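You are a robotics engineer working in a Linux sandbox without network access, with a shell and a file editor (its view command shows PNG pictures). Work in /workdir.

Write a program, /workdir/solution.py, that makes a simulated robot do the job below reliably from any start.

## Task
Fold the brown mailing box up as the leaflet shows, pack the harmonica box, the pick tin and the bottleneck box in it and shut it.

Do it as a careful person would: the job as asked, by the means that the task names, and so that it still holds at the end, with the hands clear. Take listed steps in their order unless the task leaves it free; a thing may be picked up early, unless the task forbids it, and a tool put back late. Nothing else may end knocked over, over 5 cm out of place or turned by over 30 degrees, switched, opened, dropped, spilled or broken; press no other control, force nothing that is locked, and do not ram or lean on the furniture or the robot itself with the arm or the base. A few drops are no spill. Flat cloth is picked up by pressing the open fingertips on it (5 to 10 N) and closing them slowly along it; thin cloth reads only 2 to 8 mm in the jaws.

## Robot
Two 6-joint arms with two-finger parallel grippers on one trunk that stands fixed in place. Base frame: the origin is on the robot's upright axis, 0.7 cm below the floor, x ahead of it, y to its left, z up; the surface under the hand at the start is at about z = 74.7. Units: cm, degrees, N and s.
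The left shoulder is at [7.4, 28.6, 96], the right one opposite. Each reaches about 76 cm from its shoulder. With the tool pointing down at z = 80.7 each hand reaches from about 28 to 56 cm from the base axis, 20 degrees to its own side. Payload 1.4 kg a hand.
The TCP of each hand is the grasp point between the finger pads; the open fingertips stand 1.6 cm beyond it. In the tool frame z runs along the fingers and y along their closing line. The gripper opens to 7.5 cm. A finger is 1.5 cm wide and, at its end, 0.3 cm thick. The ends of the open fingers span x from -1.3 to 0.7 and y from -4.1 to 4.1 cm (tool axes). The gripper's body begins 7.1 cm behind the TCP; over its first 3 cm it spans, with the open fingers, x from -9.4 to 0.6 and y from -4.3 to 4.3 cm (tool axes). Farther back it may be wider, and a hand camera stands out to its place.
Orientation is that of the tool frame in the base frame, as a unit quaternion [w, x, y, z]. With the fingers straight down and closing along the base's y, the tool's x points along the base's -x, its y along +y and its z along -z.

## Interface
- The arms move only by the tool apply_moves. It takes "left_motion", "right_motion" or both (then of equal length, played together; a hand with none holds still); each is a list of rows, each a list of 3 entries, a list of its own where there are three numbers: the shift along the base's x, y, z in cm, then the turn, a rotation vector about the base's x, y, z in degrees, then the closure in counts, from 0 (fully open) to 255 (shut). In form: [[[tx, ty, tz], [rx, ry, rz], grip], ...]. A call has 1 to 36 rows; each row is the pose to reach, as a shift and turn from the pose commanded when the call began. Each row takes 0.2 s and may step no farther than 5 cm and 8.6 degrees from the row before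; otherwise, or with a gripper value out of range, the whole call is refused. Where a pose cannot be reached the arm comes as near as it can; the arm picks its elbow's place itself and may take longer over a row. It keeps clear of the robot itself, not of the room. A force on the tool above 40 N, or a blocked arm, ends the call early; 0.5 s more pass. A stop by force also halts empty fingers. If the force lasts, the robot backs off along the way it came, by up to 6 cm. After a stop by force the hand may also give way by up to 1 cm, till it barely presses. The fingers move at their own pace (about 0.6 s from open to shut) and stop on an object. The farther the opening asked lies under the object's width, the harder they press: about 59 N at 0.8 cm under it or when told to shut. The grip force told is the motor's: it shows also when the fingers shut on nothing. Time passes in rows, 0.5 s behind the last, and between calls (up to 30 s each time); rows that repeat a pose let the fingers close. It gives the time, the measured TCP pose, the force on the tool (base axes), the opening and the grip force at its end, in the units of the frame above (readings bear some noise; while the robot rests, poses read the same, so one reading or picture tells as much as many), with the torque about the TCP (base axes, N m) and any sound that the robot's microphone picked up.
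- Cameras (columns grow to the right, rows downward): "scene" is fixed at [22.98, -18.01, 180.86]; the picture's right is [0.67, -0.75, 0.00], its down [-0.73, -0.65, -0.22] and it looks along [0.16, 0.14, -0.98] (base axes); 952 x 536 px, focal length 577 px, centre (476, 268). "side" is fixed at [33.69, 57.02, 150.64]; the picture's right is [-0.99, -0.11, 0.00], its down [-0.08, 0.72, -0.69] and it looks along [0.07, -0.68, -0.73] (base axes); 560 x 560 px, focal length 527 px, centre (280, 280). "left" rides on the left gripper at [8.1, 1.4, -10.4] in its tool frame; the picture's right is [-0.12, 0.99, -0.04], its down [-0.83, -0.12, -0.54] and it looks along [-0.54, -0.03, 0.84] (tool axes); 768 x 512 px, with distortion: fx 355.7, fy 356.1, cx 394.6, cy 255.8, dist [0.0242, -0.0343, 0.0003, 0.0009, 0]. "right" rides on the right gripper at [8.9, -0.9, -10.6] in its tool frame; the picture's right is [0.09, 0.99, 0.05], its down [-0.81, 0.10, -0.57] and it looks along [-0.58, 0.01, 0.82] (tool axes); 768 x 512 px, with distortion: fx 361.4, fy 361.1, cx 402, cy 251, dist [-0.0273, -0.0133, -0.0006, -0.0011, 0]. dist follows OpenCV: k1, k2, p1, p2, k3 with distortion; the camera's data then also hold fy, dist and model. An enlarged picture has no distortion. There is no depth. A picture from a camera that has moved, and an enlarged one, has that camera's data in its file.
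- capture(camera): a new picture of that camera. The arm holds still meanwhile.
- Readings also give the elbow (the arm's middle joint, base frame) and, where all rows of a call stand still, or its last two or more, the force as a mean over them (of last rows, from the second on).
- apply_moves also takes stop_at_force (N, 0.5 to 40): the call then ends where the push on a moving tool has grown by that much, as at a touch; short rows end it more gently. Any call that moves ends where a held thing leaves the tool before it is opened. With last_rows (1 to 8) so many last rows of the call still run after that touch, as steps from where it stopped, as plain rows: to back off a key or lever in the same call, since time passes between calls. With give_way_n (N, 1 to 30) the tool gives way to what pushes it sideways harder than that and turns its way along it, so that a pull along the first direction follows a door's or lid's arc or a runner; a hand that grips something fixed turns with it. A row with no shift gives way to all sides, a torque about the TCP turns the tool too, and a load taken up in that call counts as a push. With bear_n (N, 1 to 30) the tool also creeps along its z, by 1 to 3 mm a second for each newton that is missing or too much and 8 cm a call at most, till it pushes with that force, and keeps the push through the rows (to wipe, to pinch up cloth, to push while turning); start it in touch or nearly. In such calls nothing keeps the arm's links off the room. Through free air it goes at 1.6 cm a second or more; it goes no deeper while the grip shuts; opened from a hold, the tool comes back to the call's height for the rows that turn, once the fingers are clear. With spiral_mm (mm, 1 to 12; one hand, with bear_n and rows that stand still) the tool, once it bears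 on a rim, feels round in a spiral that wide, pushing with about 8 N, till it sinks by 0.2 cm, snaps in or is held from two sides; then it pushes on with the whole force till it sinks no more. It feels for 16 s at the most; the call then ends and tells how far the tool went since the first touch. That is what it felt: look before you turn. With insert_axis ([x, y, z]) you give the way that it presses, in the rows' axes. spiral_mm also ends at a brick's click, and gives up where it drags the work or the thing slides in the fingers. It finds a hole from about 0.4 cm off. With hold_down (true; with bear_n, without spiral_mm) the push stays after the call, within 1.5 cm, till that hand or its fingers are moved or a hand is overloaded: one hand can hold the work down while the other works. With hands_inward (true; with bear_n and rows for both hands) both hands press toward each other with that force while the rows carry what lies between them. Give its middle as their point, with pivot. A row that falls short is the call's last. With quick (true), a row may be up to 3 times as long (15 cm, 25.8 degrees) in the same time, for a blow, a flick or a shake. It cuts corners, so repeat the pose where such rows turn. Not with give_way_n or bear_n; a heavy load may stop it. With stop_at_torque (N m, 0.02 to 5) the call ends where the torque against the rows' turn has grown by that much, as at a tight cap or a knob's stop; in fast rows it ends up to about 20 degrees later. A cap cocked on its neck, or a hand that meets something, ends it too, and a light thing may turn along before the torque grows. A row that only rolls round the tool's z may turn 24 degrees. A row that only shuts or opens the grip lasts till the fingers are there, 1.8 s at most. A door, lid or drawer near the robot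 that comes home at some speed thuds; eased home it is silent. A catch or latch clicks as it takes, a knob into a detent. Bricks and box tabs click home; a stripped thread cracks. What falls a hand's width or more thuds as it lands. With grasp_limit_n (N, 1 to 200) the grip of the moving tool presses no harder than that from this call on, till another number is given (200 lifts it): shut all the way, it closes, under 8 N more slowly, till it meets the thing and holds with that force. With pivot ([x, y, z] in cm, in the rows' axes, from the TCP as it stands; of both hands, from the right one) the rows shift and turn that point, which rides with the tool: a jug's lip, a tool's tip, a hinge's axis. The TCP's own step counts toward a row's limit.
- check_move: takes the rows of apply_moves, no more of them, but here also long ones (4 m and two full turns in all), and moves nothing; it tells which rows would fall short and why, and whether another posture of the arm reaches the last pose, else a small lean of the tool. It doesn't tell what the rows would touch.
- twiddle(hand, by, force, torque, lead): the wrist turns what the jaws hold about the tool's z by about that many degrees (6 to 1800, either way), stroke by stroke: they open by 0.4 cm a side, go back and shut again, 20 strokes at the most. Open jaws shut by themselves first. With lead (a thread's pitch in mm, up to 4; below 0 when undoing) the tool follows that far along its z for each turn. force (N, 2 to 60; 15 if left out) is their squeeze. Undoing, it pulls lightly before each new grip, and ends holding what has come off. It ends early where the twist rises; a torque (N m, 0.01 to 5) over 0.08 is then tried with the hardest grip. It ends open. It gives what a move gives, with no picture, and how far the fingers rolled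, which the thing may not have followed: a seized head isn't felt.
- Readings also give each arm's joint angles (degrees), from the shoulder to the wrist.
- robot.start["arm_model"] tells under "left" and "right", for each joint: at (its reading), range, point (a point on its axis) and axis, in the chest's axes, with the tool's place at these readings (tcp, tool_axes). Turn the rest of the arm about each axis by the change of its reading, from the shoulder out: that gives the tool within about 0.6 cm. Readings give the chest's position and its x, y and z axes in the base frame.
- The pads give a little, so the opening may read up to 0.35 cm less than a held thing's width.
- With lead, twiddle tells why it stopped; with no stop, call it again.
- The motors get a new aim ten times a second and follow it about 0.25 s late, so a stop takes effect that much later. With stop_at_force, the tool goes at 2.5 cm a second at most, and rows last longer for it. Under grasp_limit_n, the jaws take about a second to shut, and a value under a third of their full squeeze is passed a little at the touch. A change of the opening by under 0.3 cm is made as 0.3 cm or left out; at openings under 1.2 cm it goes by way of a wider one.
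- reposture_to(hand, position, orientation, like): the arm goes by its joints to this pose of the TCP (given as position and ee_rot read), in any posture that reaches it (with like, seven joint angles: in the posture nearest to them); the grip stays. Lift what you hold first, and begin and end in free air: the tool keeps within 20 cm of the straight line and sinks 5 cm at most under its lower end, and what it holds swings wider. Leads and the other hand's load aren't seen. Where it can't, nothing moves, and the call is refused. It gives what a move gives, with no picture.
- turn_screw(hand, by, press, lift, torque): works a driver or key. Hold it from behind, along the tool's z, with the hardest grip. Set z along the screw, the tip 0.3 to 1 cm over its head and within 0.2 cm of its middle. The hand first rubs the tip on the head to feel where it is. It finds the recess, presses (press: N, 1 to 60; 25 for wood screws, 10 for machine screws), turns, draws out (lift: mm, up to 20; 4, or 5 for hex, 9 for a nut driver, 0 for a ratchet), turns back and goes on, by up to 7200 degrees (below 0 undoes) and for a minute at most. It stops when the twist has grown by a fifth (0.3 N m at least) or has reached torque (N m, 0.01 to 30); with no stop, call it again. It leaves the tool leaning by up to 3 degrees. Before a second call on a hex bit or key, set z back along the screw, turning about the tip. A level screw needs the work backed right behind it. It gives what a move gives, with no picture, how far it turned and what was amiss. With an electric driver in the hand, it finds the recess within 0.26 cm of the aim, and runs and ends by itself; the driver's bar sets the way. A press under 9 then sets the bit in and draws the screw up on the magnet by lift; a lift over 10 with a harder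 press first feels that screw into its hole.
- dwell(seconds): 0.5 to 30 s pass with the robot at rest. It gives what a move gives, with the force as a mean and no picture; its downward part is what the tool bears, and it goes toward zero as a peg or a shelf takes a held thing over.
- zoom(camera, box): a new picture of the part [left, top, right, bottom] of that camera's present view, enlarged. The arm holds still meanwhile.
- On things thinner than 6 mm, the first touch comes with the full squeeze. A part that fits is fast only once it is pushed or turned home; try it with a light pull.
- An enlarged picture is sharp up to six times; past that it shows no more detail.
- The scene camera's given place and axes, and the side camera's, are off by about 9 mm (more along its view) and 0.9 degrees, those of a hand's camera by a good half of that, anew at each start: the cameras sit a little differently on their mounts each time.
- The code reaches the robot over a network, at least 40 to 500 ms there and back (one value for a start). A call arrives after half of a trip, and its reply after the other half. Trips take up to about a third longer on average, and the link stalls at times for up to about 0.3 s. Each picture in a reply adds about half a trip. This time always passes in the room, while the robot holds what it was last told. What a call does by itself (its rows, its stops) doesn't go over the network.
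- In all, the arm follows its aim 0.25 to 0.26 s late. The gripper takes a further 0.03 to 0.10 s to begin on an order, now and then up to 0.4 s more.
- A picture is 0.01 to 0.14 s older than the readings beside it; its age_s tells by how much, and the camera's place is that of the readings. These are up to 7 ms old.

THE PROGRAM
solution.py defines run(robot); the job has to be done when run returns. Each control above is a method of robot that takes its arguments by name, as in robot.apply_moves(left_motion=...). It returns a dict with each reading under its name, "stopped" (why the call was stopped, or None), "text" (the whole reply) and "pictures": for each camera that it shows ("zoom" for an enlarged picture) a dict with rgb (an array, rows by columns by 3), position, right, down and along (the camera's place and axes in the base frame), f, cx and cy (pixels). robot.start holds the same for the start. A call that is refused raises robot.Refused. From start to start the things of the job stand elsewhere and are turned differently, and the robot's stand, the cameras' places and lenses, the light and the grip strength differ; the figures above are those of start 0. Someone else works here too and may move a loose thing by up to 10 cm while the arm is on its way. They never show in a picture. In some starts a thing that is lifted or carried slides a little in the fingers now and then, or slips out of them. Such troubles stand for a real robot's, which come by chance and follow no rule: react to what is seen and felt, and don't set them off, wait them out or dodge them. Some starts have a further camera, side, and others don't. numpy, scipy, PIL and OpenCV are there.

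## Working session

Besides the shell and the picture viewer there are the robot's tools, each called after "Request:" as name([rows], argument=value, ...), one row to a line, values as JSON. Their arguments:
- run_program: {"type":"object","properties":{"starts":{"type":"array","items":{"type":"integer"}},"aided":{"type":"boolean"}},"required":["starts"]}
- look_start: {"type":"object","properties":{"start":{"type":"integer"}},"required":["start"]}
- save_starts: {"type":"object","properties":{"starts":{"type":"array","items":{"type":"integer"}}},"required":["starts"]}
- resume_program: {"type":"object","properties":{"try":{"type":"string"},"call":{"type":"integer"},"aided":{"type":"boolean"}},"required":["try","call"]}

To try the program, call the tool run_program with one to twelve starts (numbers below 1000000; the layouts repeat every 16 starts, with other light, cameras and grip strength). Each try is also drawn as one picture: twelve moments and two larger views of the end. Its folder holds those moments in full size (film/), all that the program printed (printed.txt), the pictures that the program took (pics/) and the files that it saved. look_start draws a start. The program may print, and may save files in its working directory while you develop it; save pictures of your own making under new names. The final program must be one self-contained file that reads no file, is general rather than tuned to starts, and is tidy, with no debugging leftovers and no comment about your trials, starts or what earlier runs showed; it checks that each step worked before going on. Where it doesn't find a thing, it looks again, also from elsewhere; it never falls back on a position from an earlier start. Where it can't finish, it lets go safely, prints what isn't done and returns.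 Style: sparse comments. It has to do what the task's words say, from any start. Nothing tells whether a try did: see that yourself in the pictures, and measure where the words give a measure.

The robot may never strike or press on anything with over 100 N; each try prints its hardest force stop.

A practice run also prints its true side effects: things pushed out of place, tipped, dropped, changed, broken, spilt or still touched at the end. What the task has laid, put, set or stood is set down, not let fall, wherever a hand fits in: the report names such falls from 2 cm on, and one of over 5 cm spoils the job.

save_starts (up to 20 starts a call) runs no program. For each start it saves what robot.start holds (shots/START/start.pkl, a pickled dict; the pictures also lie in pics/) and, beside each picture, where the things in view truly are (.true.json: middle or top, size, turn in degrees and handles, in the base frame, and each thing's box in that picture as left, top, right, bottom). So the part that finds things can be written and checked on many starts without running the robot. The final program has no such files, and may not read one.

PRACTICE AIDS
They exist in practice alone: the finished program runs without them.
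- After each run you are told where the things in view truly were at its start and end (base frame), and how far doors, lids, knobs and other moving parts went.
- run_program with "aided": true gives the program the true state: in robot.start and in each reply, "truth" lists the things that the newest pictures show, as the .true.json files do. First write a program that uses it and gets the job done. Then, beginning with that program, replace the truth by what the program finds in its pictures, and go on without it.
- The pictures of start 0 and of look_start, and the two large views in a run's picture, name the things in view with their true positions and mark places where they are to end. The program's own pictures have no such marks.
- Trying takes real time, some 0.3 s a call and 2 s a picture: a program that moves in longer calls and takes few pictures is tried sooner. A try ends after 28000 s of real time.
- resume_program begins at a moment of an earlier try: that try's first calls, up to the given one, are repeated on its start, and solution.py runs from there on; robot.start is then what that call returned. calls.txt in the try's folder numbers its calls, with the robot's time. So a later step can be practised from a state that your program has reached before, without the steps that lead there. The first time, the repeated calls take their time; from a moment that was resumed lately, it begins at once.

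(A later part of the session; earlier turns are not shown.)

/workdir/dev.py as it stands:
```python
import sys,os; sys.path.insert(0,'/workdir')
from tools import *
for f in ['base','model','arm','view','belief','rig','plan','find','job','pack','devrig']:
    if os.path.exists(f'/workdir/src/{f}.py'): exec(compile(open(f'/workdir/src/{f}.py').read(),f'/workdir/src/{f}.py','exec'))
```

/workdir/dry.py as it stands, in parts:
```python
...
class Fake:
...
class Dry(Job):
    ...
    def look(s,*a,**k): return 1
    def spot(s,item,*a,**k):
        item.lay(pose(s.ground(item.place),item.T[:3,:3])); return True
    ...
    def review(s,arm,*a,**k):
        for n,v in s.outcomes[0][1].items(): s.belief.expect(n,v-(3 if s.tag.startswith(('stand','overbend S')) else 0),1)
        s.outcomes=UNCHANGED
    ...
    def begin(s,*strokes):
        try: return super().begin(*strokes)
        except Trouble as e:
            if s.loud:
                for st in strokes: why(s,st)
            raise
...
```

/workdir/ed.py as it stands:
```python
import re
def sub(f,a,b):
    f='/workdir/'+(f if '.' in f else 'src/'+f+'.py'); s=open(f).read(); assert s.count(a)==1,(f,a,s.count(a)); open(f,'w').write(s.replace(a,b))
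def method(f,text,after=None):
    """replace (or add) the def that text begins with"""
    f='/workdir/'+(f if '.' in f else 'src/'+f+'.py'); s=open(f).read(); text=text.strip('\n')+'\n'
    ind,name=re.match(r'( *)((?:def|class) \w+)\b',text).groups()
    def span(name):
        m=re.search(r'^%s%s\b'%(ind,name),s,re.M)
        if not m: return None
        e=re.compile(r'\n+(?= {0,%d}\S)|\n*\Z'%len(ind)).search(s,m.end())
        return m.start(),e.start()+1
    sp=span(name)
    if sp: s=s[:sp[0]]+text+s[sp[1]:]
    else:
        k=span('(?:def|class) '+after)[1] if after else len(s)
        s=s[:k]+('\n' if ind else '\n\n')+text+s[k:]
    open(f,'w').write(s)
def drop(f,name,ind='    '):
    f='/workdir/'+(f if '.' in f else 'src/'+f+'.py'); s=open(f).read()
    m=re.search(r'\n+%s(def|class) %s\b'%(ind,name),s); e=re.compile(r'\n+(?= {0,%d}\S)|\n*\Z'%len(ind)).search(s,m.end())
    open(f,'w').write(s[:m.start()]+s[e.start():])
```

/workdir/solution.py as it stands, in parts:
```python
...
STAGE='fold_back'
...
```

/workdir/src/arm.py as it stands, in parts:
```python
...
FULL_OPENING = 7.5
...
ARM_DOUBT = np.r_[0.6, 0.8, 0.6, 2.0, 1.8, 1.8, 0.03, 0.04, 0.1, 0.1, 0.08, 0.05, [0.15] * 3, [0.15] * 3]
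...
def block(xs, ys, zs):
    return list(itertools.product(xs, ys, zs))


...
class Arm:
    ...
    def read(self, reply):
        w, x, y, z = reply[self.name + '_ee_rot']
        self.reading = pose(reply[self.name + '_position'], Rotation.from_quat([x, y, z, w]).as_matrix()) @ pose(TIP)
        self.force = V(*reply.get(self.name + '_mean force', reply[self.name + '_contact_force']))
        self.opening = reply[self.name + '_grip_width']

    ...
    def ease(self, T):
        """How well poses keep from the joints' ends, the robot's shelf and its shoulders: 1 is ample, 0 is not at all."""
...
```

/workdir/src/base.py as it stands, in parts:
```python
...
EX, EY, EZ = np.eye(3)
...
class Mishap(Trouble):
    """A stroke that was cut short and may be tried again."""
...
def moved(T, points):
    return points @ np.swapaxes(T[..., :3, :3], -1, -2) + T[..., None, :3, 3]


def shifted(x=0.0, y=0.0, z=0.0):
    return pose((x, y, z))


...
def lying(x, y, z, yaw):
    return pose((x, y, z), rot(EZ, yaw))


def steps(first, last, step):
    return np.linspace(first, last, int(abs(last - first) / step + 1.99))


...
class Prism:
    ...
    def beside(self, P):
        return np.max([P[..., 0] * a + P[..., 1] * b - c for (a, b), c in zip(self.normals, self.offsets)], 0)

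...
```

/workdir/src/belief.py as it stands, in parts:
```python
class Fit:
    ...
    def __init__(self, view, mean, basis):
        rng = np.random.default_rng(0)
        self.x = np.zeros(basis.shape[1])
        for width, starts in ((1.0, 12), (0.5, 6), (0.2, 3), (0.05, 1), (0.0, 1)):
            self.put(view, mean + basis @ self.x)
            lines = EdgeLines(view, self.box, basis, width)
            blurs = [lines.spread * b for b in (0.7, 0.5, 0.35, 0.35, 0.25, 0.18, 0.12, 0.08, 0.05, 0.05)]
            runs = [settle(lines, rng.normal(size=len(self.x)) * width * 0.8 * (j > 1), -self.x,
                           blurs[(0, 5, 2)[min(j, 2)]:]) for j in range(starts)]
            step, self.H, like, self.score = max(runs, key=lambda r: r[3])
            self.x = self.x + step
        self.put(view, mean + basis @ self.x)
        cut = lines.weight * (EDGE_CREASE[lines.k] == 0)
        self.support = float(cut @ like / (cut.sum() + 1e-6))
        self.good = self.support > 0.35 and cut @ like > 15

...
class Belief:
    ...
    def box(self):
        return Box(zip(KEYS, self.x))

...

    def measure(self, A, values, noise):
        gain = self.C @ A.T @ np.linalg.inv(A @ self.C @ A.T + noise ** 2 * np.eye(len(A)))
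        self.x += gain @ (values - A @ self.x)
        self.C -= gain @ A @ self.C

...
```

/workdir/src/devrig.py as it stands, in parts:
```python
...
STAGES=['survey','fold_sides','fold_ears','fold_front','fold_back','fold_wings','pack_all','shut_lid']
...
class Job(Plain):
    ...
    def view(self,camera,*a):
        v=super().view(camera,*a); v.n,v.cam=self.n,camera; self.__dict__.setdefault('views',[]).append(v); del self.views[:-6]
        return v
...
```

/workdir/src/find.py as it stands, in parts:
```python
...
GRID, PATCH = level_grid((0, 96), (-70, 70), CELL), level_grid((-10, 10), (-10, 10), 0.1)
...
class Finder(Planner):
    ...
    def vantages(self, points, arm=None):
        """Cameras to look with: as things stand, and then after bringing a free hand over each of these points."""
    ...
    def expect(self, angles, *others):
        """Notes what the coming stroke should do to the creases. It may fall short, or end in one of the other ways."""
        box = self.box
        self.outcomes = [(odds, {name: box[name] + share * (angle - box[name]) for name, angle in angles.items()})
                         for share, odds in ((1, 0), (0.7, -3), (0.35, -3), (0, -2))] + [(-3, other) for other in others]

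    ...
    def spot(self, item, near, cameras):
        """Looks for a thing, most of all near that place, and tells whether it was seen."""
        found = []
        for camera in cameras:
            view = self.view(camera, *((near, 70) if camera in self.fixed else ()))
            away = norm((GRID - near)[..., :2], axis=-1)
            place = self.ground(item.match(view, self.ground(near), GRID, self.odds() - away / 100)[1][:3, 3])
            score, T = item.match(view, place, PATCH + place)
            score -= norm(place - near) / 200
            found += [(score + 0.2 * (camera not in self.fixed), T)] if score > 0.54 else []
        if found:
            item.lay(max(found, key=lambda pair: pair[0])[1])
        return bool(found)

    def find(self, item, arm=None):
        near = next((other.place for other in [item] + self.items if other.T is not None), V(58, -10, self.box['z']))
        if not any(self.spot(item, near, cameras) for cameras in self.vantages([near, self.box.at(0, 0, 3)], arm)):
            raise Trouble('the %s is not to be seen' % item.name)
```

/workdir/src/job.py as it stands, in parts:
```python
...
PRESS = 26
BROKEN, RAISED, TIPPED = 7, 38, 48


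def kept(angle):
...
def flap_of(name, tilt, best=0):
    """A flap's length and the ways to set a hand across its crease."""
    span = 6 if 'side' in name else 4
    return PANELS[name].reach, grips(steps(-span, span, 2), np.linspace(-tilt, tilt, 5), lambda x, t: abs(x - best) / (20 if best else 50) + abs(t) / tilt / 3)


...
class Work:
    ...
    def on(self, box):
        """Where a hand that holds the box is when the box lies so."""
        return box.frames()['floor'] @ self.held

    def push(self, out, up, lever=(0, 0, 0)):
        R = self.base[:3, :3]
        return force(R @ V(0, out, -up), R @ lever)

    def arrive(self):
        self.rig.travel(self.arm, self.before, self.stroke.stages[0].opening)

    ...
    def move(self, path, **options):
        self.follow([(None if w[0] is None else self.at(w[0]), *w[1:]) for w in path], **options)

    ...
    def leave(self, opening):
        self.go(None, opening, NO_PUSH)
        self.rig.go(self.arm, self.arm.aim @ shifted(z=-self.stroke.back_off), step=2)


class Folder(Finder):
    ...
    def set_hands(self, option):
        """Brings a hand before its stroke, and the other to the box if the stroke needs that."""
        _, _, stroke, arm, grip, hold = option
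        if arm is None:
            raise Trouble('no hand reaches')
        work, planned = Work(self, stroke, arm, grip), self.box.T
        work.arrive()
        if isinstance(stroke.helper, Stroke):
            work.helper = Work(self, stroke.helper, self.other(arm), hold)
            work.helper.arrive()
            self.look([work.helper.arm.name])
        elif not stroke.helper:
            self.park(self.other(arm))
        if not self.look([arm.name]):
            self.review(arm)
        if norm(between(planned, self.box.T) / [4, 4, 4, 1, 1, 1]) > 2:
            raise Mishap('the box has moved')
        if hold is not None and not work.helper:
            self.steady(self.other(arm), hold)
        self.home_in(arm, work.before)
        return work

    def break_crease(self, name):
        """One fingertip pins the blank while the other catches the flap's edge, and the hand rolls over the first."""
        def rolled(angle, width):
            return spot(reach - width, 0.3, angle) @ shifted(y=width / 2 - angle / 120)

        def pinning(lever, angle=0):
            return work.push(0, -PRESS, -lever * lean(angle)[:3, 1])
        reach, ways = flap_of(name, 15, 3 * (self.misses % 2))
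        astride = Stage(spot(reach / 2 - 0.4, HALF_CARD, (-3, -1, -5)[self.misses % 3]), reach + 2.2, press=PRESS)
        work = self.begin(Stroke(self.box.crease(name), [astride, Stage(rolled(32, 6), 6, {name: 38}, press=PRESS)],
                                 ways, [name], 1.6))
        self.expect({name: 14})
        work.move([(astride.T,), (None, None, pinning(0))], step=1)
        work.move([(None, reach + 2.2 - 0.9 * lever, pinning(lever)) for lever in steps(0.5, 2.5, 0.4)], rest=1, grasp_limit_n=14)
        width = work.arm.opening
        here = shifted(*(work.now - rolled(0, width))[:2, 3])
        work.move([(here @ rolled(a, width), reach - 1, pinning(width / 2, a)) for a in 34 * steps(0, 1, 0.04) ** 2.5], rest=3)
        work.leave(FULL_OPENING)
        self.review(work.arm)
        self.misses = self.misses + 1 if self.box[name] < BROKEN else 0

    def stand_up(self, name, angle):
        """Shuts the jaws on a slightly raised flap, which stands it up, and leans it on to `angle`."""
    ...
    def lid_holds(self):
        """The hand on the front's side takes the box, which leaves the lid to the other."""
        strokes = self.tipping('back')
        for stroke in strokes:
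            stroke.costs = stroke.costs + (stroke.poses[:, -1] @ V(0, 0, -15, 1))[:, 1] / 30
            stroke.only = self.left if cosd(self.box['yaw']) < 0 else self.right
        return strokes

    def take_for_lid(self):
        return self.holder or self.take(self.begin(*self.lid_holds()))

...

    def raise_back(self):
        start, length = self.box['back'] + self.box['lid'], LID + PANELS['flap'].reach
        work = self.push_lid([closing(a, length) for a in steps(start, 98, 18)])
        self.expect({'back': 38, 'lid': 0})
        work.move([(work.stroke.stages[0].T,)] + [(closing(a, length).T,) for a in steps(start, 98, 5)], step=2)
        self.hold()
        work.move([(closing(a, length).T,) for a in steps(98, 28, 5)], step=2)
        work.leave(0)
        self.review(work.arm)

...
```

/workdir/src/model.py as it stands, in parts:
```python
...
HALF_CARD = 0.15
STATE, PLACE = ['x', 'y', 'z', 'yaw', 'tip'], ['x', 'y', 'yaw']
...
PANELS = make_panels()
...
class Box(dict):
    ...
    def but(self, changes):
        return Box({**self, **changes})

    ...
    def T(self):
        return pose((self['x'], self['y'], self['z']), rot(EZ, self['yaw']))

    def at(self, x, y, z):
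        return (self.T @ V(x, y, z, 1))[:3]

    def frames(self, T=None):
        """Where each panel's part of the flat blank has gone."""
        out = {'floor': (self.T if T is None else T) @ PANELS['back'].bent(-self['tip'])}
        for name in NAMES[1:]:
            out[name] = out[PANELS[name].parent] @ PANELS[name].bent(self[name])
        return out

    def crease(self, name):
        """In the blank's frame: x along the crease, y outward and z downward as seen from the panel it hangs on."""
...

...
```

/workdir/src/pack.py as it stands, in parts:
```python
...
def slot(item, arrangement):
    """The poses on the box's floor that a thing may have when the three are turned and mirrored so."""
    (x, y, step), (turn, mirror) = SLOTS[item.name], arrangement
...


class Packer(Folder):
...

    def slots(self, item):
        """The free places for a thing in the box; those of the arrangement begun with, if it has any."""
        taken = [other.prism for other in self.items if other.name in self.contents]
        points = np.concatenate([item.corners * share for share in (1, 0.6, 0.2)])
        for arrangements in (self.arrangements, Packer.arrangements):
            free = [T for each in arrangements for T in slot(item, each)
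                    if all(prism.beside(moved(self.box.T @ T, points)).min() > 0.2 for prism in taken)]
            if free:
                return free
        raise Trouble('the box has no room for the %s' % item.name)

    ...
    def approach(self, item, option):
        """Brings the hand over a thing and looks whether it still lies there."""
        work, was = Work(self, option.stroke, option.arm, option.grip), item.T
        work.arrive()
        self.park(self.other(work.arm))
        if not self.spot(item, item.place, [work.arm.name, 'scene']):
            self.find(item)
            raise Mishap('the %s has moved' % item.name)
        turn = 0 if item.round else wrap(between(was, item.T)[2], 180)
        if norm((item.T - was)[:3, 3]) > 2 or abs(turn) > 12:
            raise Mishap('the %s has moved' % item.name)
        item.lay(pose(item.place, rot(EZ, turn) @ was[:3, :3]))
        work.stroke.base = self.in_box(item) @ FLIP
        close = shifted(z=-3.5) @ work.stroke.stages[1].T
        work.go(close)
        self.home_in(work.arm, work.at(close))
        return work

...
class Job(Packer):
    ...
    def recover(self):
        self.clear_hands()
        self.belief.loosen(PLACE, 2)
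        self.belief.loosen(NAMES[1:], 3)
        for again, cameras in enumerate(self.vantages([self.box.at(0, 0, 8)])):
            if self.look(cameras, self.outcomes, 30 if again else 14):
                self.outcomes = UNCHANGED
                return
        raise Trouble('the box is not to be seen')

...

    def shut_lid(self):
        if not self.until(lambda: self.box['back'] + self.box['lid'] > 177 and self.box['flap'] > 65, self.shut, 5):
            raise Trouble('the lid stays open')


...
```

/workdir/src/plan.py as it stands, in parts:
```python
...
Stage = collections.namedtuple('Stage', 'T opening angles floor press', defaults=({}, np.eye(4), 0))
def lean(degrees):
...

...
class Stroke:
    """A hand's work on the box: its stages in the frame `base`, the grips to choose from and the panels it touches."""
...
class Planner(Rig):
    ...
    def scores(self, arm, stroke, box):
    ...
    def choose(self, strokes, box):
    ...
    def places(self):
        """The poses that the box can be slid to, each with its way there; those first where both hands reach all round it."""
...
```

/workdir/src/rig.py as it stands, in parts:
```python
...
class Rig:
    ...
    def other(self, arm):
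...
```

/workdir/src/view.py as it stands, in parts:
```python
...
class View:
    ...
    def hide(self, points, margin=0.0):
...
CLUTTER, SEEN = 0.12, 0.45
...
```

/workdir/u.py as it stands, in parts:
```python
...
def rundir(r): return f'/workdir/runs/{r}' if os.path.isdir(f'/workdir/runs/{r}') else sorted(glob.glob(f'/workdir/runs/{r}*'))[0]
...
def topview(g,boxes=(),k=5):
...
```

View /workdir/tmp/v.png

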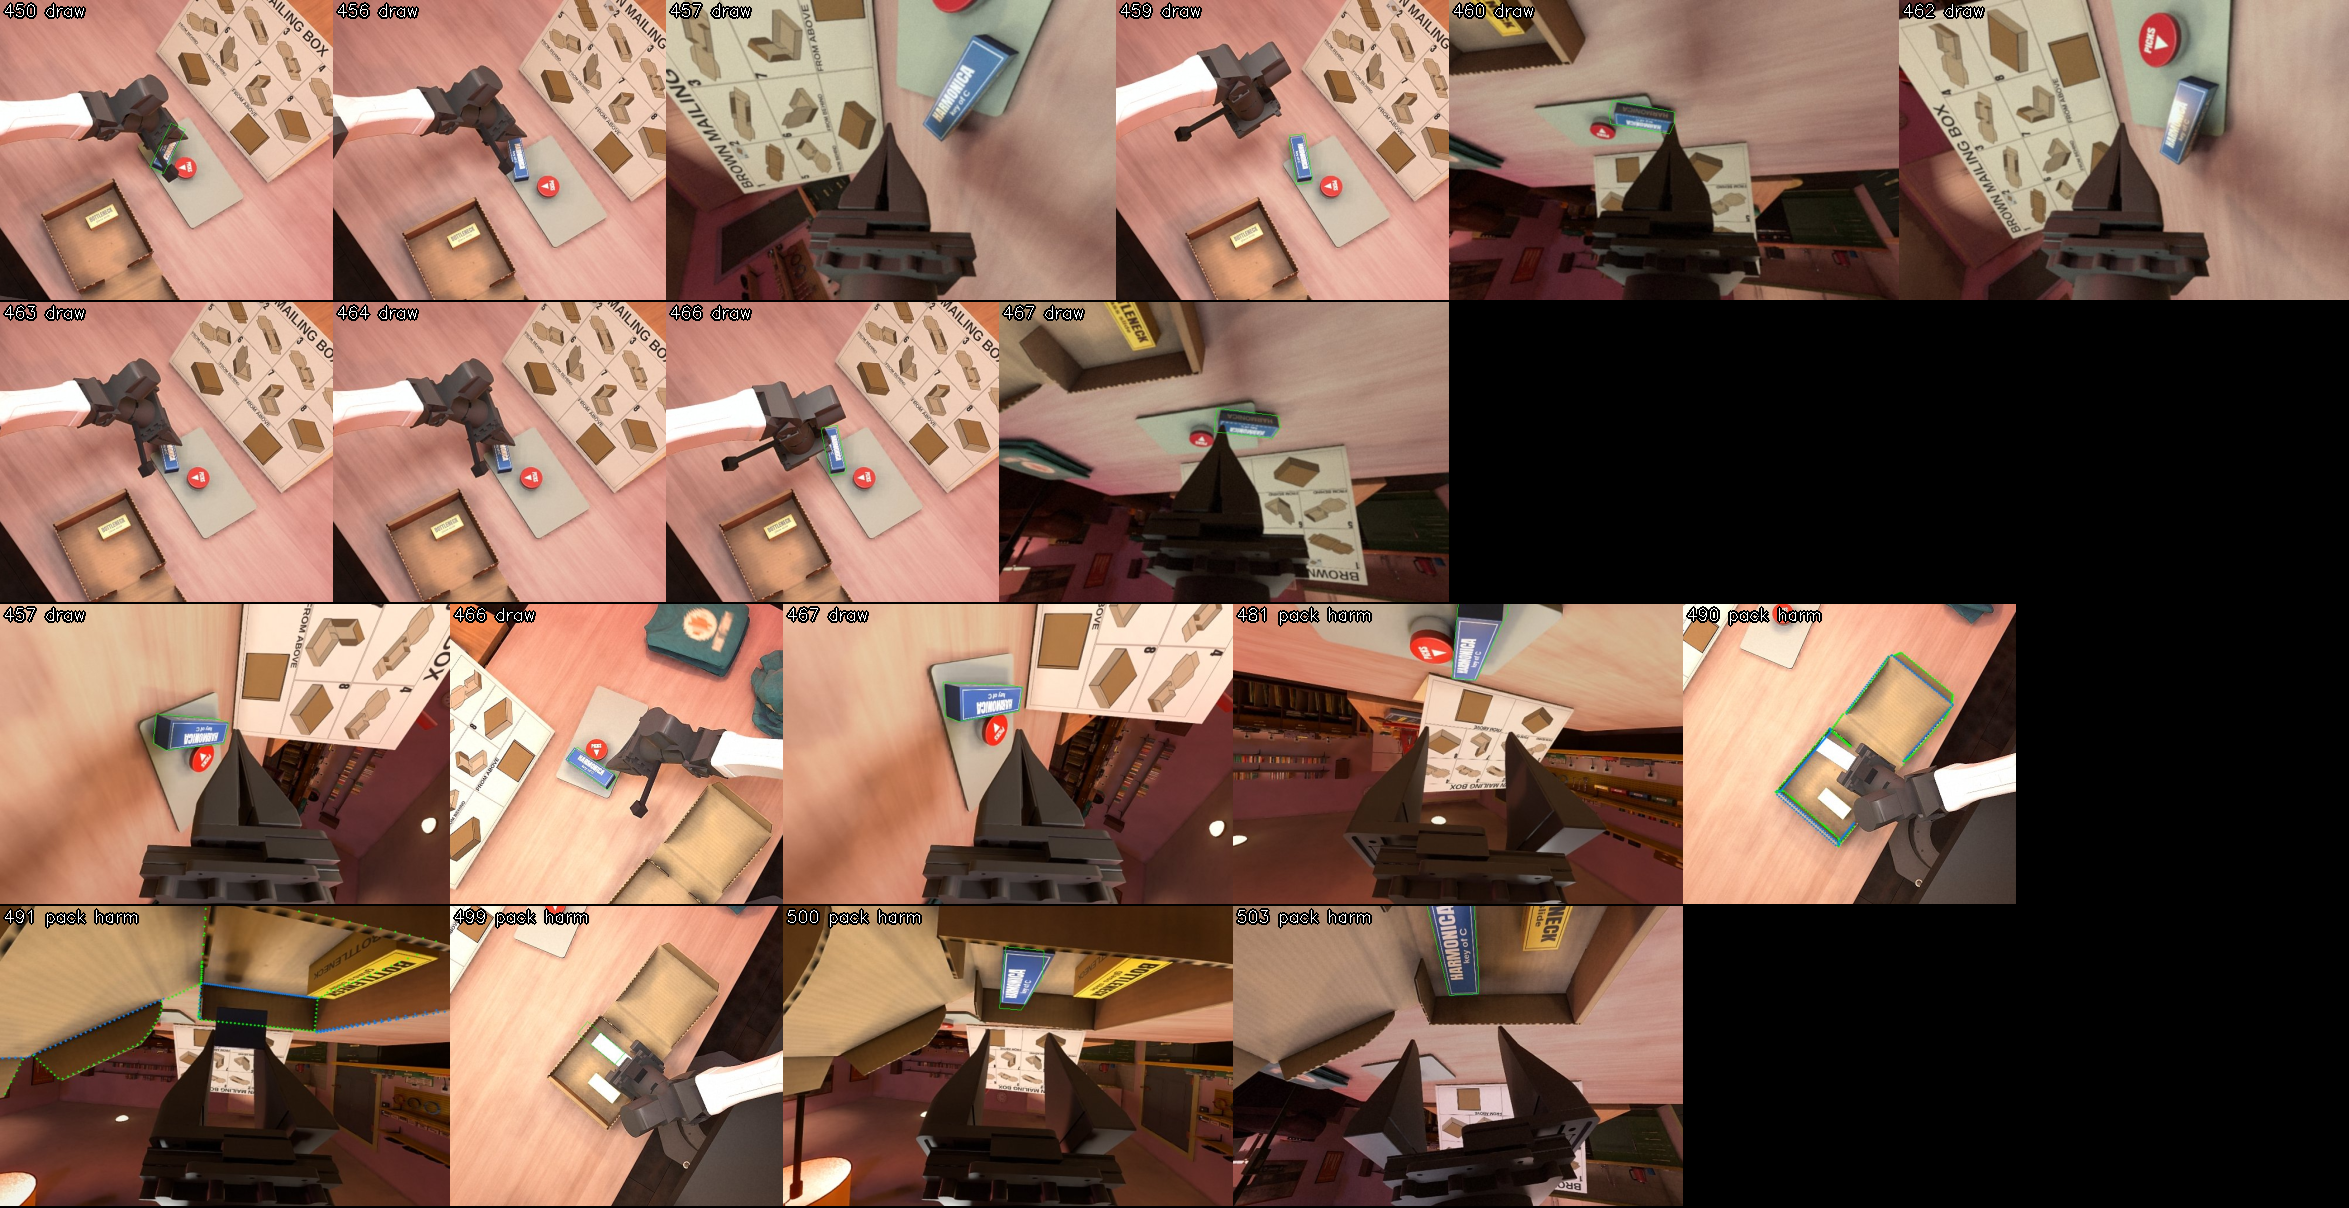

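```bash
cd /workdir && cat > tmp/e.py <<'E'
from ed import *
sub('belief',"((1.0, 12), (0.5, 6),","((1.0, 70), (1.0, 15), (0.5, 6),")
sub('belief',"* width * 0.8 * (j > 1)","* width * (j > 1)")
sub('belief',"self.support > 0.35 and","self.support > (0.35 if self.score > 0 else SEEN) and")
sub('belief',"""    def measure(self""","""    def distrust(self, arm):
        part = self.part[arm.name + ' arm']
        self.C[part, part] += np.diag(ARM_DOUBT ** 2)

    def measure(self""")
sub('job',"""        if not self.look([arm.name]):
            self.review(arm)
        if norm""","""        if not self.look([arm.name]):
            self.review(arm)
            if not self.look([arm.name]):
                self.belief.distrust(arm)
                self.look([arm.name])
        if norm""")
sub('job',"""    def raise_back(self):
""","""    def raise_back(self):
        self.take_for_lid()
""")
method('job','''    def break_crease(self, name):
        """One fingertip pins the blank while the other catches the flap's edge, and the hand rolls over the first."""
        def rolled(angle, width):
            return spot(reach - width, 0.3, angle) @ shifted(y=width / 2 - angle / 120)

        def pinning(lever, inward, angle=0):
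            return work.push(-inward, -PRESS, -lever * lean(angle)[:3, 1])
        along, tilt, squeeze, inward = CATCHES[self.misses % len(CATCHES)]
        reach, ways = flap_of(name, 15, along)
        astride = Stage(spot(reach / 2 - 0.4, HALF_CARD, tilt), reach + 2.2, press=PRESS)
        work = self.begin(Stroke(self.box.crease(name), [astride, Stage(rolled(32, 6), 6, {name: 38}, press=PRESS)],
                                 ways, [name], 1.6))
        self.expect({name: 16})
        work.move([(astride.T,), (None, None, pinning(0.3, 0))], step=0.8)
        work.move([(None, reach + 2.2 - 2.4 * u, pinning(2.5 * u, inward * u)) for u in steps(0.2, 1, 0.16)], rest=1, grasp_limit_n=squeeze)
        width = work.arm.opening
        here = shifted(*(work.now - rolled(0, width))[:2, 3])
        work.move([(here @ rolled(a, width), reach - 1, pinning(width / 2, inward * (1 - a / 34), a)) for a in 34 * steps(0, 1, 0.07) ** 1.5], rest=3)
        work.leave(FULL_OPENING)
        self.review(work.arm)
        self.misses = self.misses + 1 if self.box[name] < BROKEN else 0
''')
sub('job',"BROKEN, RAISED, TIPPED = 7, 38, 48\n","BROKEN, RAISED, TIPPED = 7, 38, 48\nCATCHES = ((0, -3, 19, 5), (3, -4, 24, 7), (0, -5, 17, 5), (-3, -2, 28, 9))\n")
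sub('job',"+ abs(t) / tilt / 3)","+ 8 * abs(t) / tilt ** 2)")
sub('pack',"""        for again, cameras in enumerate(self.vantages([self.box.at(0, 0, 8)])):
            if self.look(cameras, self.outcomes, 30 if again else 14):""","""        outcomes = [(odds or -5, angles) for odds, angles in self.outcomes]
        for again, cameras in enumerate(self.vantages([self.box.at(0, 0, 8)])):
            if again and self.look(cameras, outcomes, 30 if again > 1 else 14):""")
sub('pack',"""            self.find(item)
            raise Mishap('the %s has moved' % item.name)
        turn""","""            self.find(item)
            work.arrive()
        turn""")
E
./py tmp/e.py; cat dry.py | head -90; cat dd; sed -n '85,164p' src/model.py
```

```text
"""Kinematic dry run on a layout: no pictures, strokes do what is expected. 100*k+layout jitters the layout."""
import sys,os,pickle,json,glob,types
from dev import *
os.makedirs('/workdir/tmp/dry',exist_ok=True); os.chdir('/workdir/tmp/dry')
class Fake:
    Refused=OSError
    def __init__(s,k):
        s.seed=k//100; k%=100
        s.start=pickle.load(open(f'/workdir/shots/{k}/start.pkl','rb')); s.k=k
        s.start['truth']=[t for f in glob.glob(f'/workdir/shots/{k}/**/*.true.json',recursive=True) for t in json.load(open(f))['things']]
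class Dry(Job):
    rows=0; loud=False
    def log(s,*a): print(*a,end='\n' if s.loud or 'why' in a[0] else '; ')
    def call(s,*a,**k): return {'text':'','stopped':None}
    def play(s,arm,rows,options,resumes):
        rows=[(arm.as_read(T,p),o,p) for T,o,p in rows]
        prev=arm.sent
        for T,_,push in rows:
            P=Posture(arm.side,T).pushing(push); d=between(prev@pose(-TIP),P@pose(-TIP)); prev=P; s.rows+=1
            if norm(d[3:])>5 or norm(d[:3])>8.6: s.log('LONG ROW',s.tag,d)
            if arm.ease(P)<-0.3: s.log('TIGHT',s.tag,'%.2f'%arm.ease(P),Posture(arm.side,P).q.round()); break
        arm.wanted,arm.wanted_opening,arm.push=rows[-1]; arm.reading=arm.wanted; arm.sent=Posture(arm.side,arm.wanted).pushing(arm.push); s.rows+=4
        arm.opening=max(arm.wanted_opening,s.width if s.tag.startswith('pack ') else 0.3)
        return True
    def survey(s):
        T=truebox(s.truth)
        for k in STATE[:4]: s.belief.expect(k,T[k],0.1)
        v=s.placed(s.fixed['scene'],'scene'); s.belief.weigh([v],[(0,{})]); s.map_table(v)
        for it in s.items: t=s.truth[it.name]; it.lay(lying(*t['centre'][:2],t['foot_top_z'][0],t['yaw']))
        s.find_board(v); mid=np.mean([it.place for it in s.items],0); d=(mid-s.board.place)*[1,1,0]
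        if norm(d)>3.5: s.log('BOARD OFF',d)
        if s.robot.seed:
            r=np.random.default_rng(s.robot.seed*100+s.robot.k); a=r.uniform(-12,12); M=lying(r.uniform(-3,3),r.uniform(-8,8),0,0)@lying(35,0,0,a)@shifted(-35)
            for it in s.items+[s.board]: it.lay(M@it.T@turned(EZ,r.uniform(0,180)*(it.name[:3]=='bot')))
            for p in s.clutter+[s.table]: p.normals=p.normals@M[:2,:2].T; p.offsets=p.offsets+p.normals@M[:2,3]
            s.belief.x[:2]=(M@s.box.T)[:2,3]; s.belief.x[3]+=a
        s.log('at %.0f,%.0f,%.0f'%tuple(s.belief.x[[0,1,3]]))
        for a in s.arms: s.park(a)
    def look(s,*a,**k): return 1
    def spot(s,item,*a,**k):
        item.lay(pose(s.ground(item.place),item.T[:3,:3])); return True
    def mark(s,name): pass
    def seat_tabs(s,w): w.go(spot(-0.33,1.7),1,NO_PUSH); s.clicks=1
    def review(s,arm,*a,**k):
        for n,v in s.outcomes[0][1].items(): s.belief.expect(n,v-(3 if s.tag.startswith(('stand','overbend S')) else 0),1)
        s.outcomes=UNCHANGED
    def change_hold(s,st): s.log('REGRIP'); super().change_hold(st)
    def carry(s,goal):
        h=s.holder; tag=s.tag; super().carry(goal); s.log('%s->%.0f,%.0f,%.0f%s'%(tag,s.box['x'],s.box['y'],s.box['yaw'],'H'*bool(h)))
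    def set_hands(s,o):
        if o.score<FAIR: s.log('LOW %s %.2f'%(s.tag,o.score))
        return Plain.set_hands(s,o)
    def begin(s,*strokes):
        try: return super().begin(*strokes)
        except Trouble as e:
            if s.loud:
                for st in strokes: why(s,st)
            raise
    def pack(s,item,o,*a):
        s.width=item.size[1]; s.log('%s %s t%.0f %.2f'%(item.name[:4],o.arm.name[0],np.degrees(np.arccos(o.grip[2,2])),o.score)); super().pack(item,o,*a)
    def approach(s,item,o): s.last=o; s.it=item,item.T; return super().approach(item,o)
    def draw(s,items):
        super().draw(items); item,was=s.it; st=s.last.stroke.stages[1]; s.log(('DRAG ' if st.opening else 'HOOK ')+item.name[:4],'%.2f'%s.last.score,'a%.0f'%np.degrees(np.arcsin(s.last.grip[2,1])))
        if not st.opening and not item.round: item.lay(pose((was[:3,3]+item.place)/2,rot(EZ,np.sign(st.T[0,3]*st.T[1,3])*250/item.size[0])@was[:3,:3]))
if __name__=='__main__':
  for k in sys.argv[1:]:
    if k=='-v': Dry.loud=True; continue
    print('==',k,end=': '); g=Dry(Fake(int(k))); t=time.time()
    try:
        for n in STAGES: getattr(g,n)()
    except Trouble as e: pass
    print('t=%.0f cpu=%.0f'%(g.rows*.2,time.time()-t),flush=True)
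#!/bin/bash
cd /workdir; a=(); b=(); i=0; for k in "$@"; do if ((i++%2)); then b+=($k); else a+=($k); fi; done
./py dry.py "${a[@]}" > tmp/a.txt & ./py dry.py "${b[@]}" > tmp/b.txt; wait; cat tmp/a.txt tmp/b.txt | sort -k2 -n | sed 's/cameras scene side; //; s/break_crease/bc/g; s/fold_ear //g; s/fold_wings/end/g'
            np.hstack([rows[:, 3:5], flat]), rows[:, 5].astype(int))


EDGE_PANEL, EDGE_POINT, EDGE_OUT, EDGE_CREASE = make_edge_samples()
MOVED_BY = np.array([[h in lineage(n) for h in NAMES[1:]] for n in NAMES])


class Box(dict):
    """The blank's place on the table, how far it is tipped over its back crease, and the angle of each crease."""

    def __init__(self, *args, **values):
        super().__init__({k: 0.0 for k in KEYS})
        self.update(*args, **values)

    def but(self, changes):
        return Box({**self, **changes})

    @property
    def T(self):
        return pose((self['x'], self['y'], self['z']), rot(EZ, self['yaw']))

    def at(self, x, y, z):
        return (self.T @ V(x, y, z, 1))[:3]

    def frames(self, T=None):
        """Where each panel's part of the flat blank has gone."""
        out = {'floor': (self.T if T is None else T) @ PANELS['back'].bent(-self['tip'])}
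        for name in NAMES[1:]:
            out[name] = out[PANELS[name].parent] @ PANELS[name].bent(self[name])
        return out

    def crease(self, name):
        """In the blank's frame: x along the crease, y outward and z downward as seen from the panel it hangs on."""
        return self.frames(np.eye(4))[PANELS[name].parent] @ PANELS[name].crease

    def outline(self):
        """Points on the panels' borders, in the blank's frame."""
        return moved(np.array(list(self.frames(np.eye(4)).values()))[EDGE_PANEL], EDGE_POINT[:, None])[EDGE_CREASE <= EDGE_PANEL, 0][::3]

    def edges(self, eye, flat_creases=False):
        """The border samples that show from `eye`: index, place, direction, outward direction, face normal."""
        frames = self.frames()
        ts, Rs = split(np.array(list(frames.values()))[EDGE_PANEL])
        P = np.einsum('nij,nj->ni', Rs, EDGE_POINT) + ts
        out = np.einsum('nij,nj->ni', Rs, EDGE_OUT)
        facing = np.sign(((eye - P) * Rs[:, :, 2]).sum(1))
        face = Rs[:, :, 2] * facing[:, None]
        bend = np.array([0.0] + [self[n] for n in NAMES[1:]])[EDGE_CREASE] * facing
        P = P + HALF_CARD * (face - out * np.tan(np.radians(np.clip(bend, 0, 130)) / 2)[:, None])
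        shows = (EDGE_CREASE == 0) | (np.abs(bend) > 35) | (EDGE_CREASE == EDGE_PANEL) & flat_creases
        for i, name in enumerate(NAMES):
            t, R = split(frames[name])
            a, b = (P - t) @ R - V(0, 0, HALF_CARD), (eye - t) @ R - V(0, 0, HALF_CARD)
            for level in (HALF_CARD - 0.02, 0.02 - HALF_CARD):
                u = (level - a[:, 2]) / (b[2] - a[:, 2] + 1e-9)
                hit = a[:, :2] + u[:, None] * (b - a)[:, :2]
                inside = PANELS[name].beside(hit) < 0.05
                shows &= ~(inside & (u * np.linalg.norm(b - a, axis=1) > 0.1) & (u < 1) & (EDGE_PANEL != i))
        k = np.flatnonzero(shows)
        return k, P[k], np.cross(Rs[k, :, 2], out[k]), out[k], face[k]

    def jacobian(self, k, P):
        J = np.zeros((len(P), 3, len(KEYS)))
        J[:, :, :3] = np.eye(3)
        J[:, :, 3] = np.radians(np.cross(EZ, P - self.at(0, 0, 0)))
        J[:, :, 4] = np.radians(np.cross(-self.T[:3, 0], P - self.at(*PANELS['back'].hinge)))
        frames = self.frames()
        for j, name in enumerate(NAMES[1:]):
            t, R = split(frames[name])
            m = MOVED_BY[EDGE_PANEL[k], j]
            J[m, :, len(STATE) + j] = np.radians(np.cross(R @ PANELS[name].axis, P[m] - t - R @ PANELS[name].hinge))
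        return J

    def distances(self, P, T=None):
        """About how far points are from each panel."""
        out = {}
        for name, F in self.frames(T).items():
            p = (P - F[:3, 3]) @ F[:3, :3]
            out[name] = np.hypot(np.maximum(PANELS[name].beside(p), 0), p[..., 2] - HALF_CARD) - HALF_CARD
        return out
```

```bash
cd /workdir && cat > tmp/e.py <<'E'
from ed import *
sub('find',"""            away = norm((GRID - near)[..., :2], axis=-1)
""","""            for name, F in self.box.frames().items():
                if np.prod(moved(inv(F), np.array([view.p, near + EZ]))[:, 2]) < 0:
                    view.hide(moved(F, PANELS[name].outline @ np.eye(2, 3)), 0.3)
            away = norm((GRID - near)[..., :2], axis=-1)
""")
method('pack','''    def slots(self, item):
        """The places for a thing in the arrangement begun with, or if they are taken, the roomiest of all in the box."""
        def clearance(T):
            P = moved(T, np.concatenate([item.corners * share for share in (1, 0.6, 0.2)]))
            return min([7.8 - np.abs(P[:, :2]).max()] + [prism.beside(moved(box, P)).min() for prism in taken])
        box, taken = self.box.T, [other.prism for other in self.items if other.name in self.contents]
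        free = [T for each in self.arrangements for T in slot(item, each) if clearance(T) > 0.2]
        anywhere = [lying(x, y, 2 * HALF_CARD, yaw) for x, y, yaw in block(range(-5, 6), range(-5, 6), range(0, 360, 45)) if not free]
        return free or [T for T in sorted(anywhere, key=clearance)[-24:] if clearance(T) > 0]
''')
E
./py tmp/e.py; cat t7.py; ./py t7.py 1 3 8 11 | cut -c1-600
```

```text
from u import topview
from dry import *
ims=[]
for k in map(int,sys.argv[1:]):
    g=Dry(Fake(k)); print('==',k,end=' ')
    try:
        for n in STAGES[:6]: getattr(g,n)()
    except Trouble as e: pass
    P=g.places(); print(len(P),sorted({int(p['yaw']) for p in P}))
    im=topview(g,[g.box]+P[:1],4)
    for p in P: cv2.circle(im,(int((65-p['y'])*4),int((90-p['x'])*4)),1,(255,0,0),-1)
    ims.append(im)
while len(ims)%3: ims.append(ims[0]*0)
cv2.imwrite('/workdir/tmp/v.png',np.vstack([np.hstack(ims[i:i+3]) for i in range(0,len(ims),3)]))
cameras scene side; == 1 at 27,15,173; overbend S-->39,6,173; fold_ear BE-->37,3,173; raise_back->37,9,173H; break_crease W+->35,3,193H; fold_wings->37,3,183H; 3718 [-16, -6, 3, 13, 23, 33, 43, 53, 63, 73, 83, 93, 103, 113, 123, 133, 143, 153, 163, 173, 183, 193, 203, 213, 223, 233, 243, 253, 263, 273, 283, 293, 303, 313, 323, 333, 343, 353, 363, 373, 383]
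cameras scene side; == 3 at 27,21,-179; overbend S-->31,9,-189; break_crease S+->33,15,-199; fold_ear BE+->41,30,-209; roll_front->33,9,-189; break_crease FL->33,21,-189H; REGRIP; carry 29,-9,11->29,-9,11; change_hold->29,-9,11; break_crease W+->33,-6,11H; overbend W+->27,-3,-19H; fold_wings->33,-3,1H; 2376 [-198, -188, -178, -168, -158, -148, -138, -128, -118, -108, -98, -88, -78, -68, -58, -48, -38, -28, -18, -8, 1, 11, 21, 31, 41, 51, 61, 71, 81, 91, 101, 111, 121, 131, 141, 151, 161, 171, 181, 191, 201]
cameras scene side; == 8 at 30,9,169; break_crease S+->38,6,169; overbend W-->40,6,169H; break_crease W+->38,27,189H; overbend W+->38,6,179H; fold_wings->38,6,169H; 3328 [-30, -20, -10, 0, 9, 19, 29, 39, 49, 59, 69, 79, 89, 99, 109, 119, 129, 139, 149, 159, 169, 179, 189, 199, 209, 219, 229, 239, 249, 259, 269, 279, 289, 299, 309, 319, 329, 339, 349, 359, 369]
cameras scene side; == 11 at 25,19,-179; overbend S-->35,4,-179; break_crease S+->39,4,-189; raise_back->35,10,-189H; overbend W-->39,7,-189H; break_crease W+->35,1,-169H; LOW break_crease W+ 0.23; overbend W+->41,16,-189H; fold_wings->39,7,-189H; 3609 [-388, -378, -368, -358, -348, -338, -328, -318, -308, -298, -288, -278, -268, -258, -248, -238, -228, -218, -208, -198, -188, -178, -168, -158, -148, -138, -128, -118, -108, -98, -88, -78, -68, -58, -48, -38, -28, -18, -8, 1, 11]
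```

View /workdir/tmp/v.png

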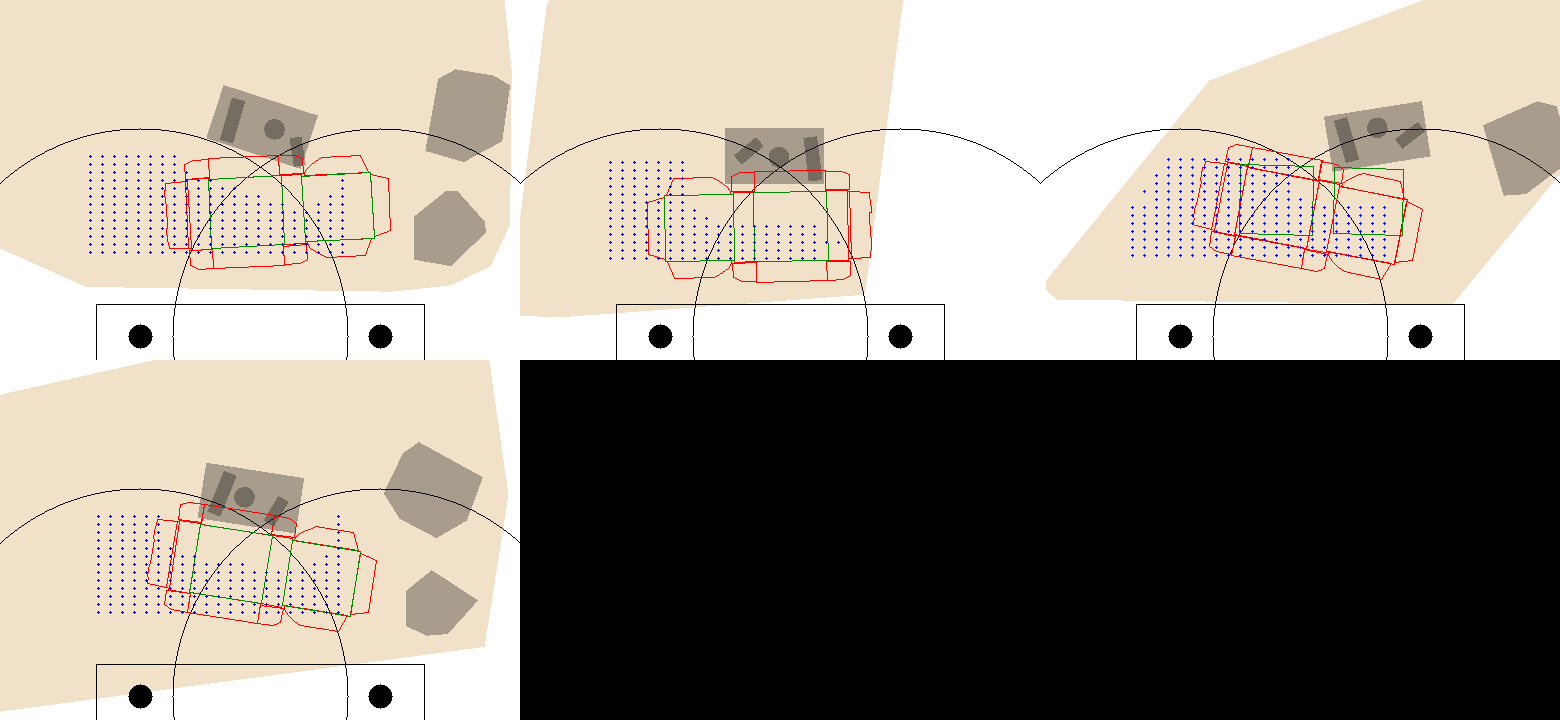

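```bash
cd /workdir && cat > t13.py <<'E'
"""t13.py RUN STAGE [last stage]: dry run from a real run's mark"""
from u import topview, rundir
from dry import *
import dev, io, zlib, base64
def load(r,stage):
    g=Dry.__new__(Dry)
    class U(pickle.Unpickler):
        def persistent_load(s,k): return g if k=='self' else getattr(dev,k)
    g.__dict__.update(U(io.BytesIO(zlib.decompress(base64.b64decode(open(rundir(r)+'/mark_%s.txt'%stage).read())))).load())
    for a in g.arms: a.error=g.belief.x[g.belief.part[a.name+' arm']]
    g.robot=Fake(0); return g
if __name__=='__main__':
    g=load(*sys.argv[1:3]); first=g.box
    try:
        for n in STAGES[STAGES.index(sys.argv[2])+1:STAGES.index((sys.argv+['shut_lid'])[3])+1]: getattr(g,n)()
    except Trouble as e: pass
    cv2.imwrite('/workdir/tmp/v.png',topview(g,[g.box,first],5))
E
cat > tmp/a.py <<'E'
from t13 import *
g=load('085_start1','fold_back'); h=g.holder; print('held',h.held[:3,3],h.held[:3,2],h.held[:3,0])
for k,v in {'tip':48,'back':48,'flap':55,'wing-':96}.items(): g.belief.expect(k,v,1)
class Got(Exception): pass
def begin(*s): raise Got(s)
g.begin=begin
try: g.break_crease('wing+')
except Got as e: st=e.args[0][0]
P=g.places(); print(len(P), sorted([(round(g.scores(g.right,st,b).max(),2),*(round(b[k]) for k in PLACE)) for b in P])[-5:])
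g.left.holding=None; P=g.places(); print(len(P))
R=sorted([(round(g.scores(g.right,st,b).max(),2),i) for i,b in enumerate(P)])[::-1]
g.belief.expect('tip',0,1); holds=g.lid_holds()
for s,i in sorted([r for r in R if r[0]>0.3],key=lambda r:r[1])[:14]:
    b=P[i]; o=g.choose(holds,b.but({'tip':0})); print(i,s,*(round(b[k]) for k in PLACE),'now',g.left.ease(h.on(b)).round(2),g.left.ease(b.T@h.held).round(2),'best hold %.2f'%o.score)
cv2.imwrite('/workdir/tmp/v.png',topview(g,[g.box,P[R[0][1]]],5))
E
./py tmp/a.py 2>&1 | tail -18
```

```text
held [ 8.49 -2.81  1.99] [-0.03  0.71 -0.71] [-0.02 -0.71 -0.71]
30 [(np.float64(-0.17), 36, 10, 175), (np.float64(-0.17), 36, 13, 175), (np.float64(-0.17), 36, 16, 175), (np.float64(-0.14), 38, 16, 175), (np.float64(0.35), 36, 1, 185)]
2406
22 0.54 36 1 185 now 1.74 0.6 best hold 0.62
34 0.84 42 13 165 now 2.89 0.71 best hold 1.00
40 0.4 38 16 175 now 1.97 1.57 best hold 1.00
54 0.81 32 1 195 now 0.89 -0.93 best hold 0.00
57 0.84 42 16 165 now 2.89 -0.07 best hold 1.00
60 1.0 34 -2 195 now 1.53 -0.27 best hold 0.00
61 0.34 30 4 195 now 0.28 -1.6 best hold 0.00
68 0.35 30 1 195 now 0.28 -1.6 best hold 0.00
70 0.4 38 19 175 now 1.97 0.65 best hold 1.00
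72 0.81 32 -2 195 now 0.89 -0.93 best hold 0.00
79 0.76 44 16 155 now 2.83 -1.49 best hold 1.00
80 0.83 42 19 165 now 2.89 -0.82 best hold 1.00
87 0.85 34 -5 195 now 0.32 -0.27 best hold 0.00
90 0.44 30 -2 195 now 0.28 -1.6 best hold 0.00
```

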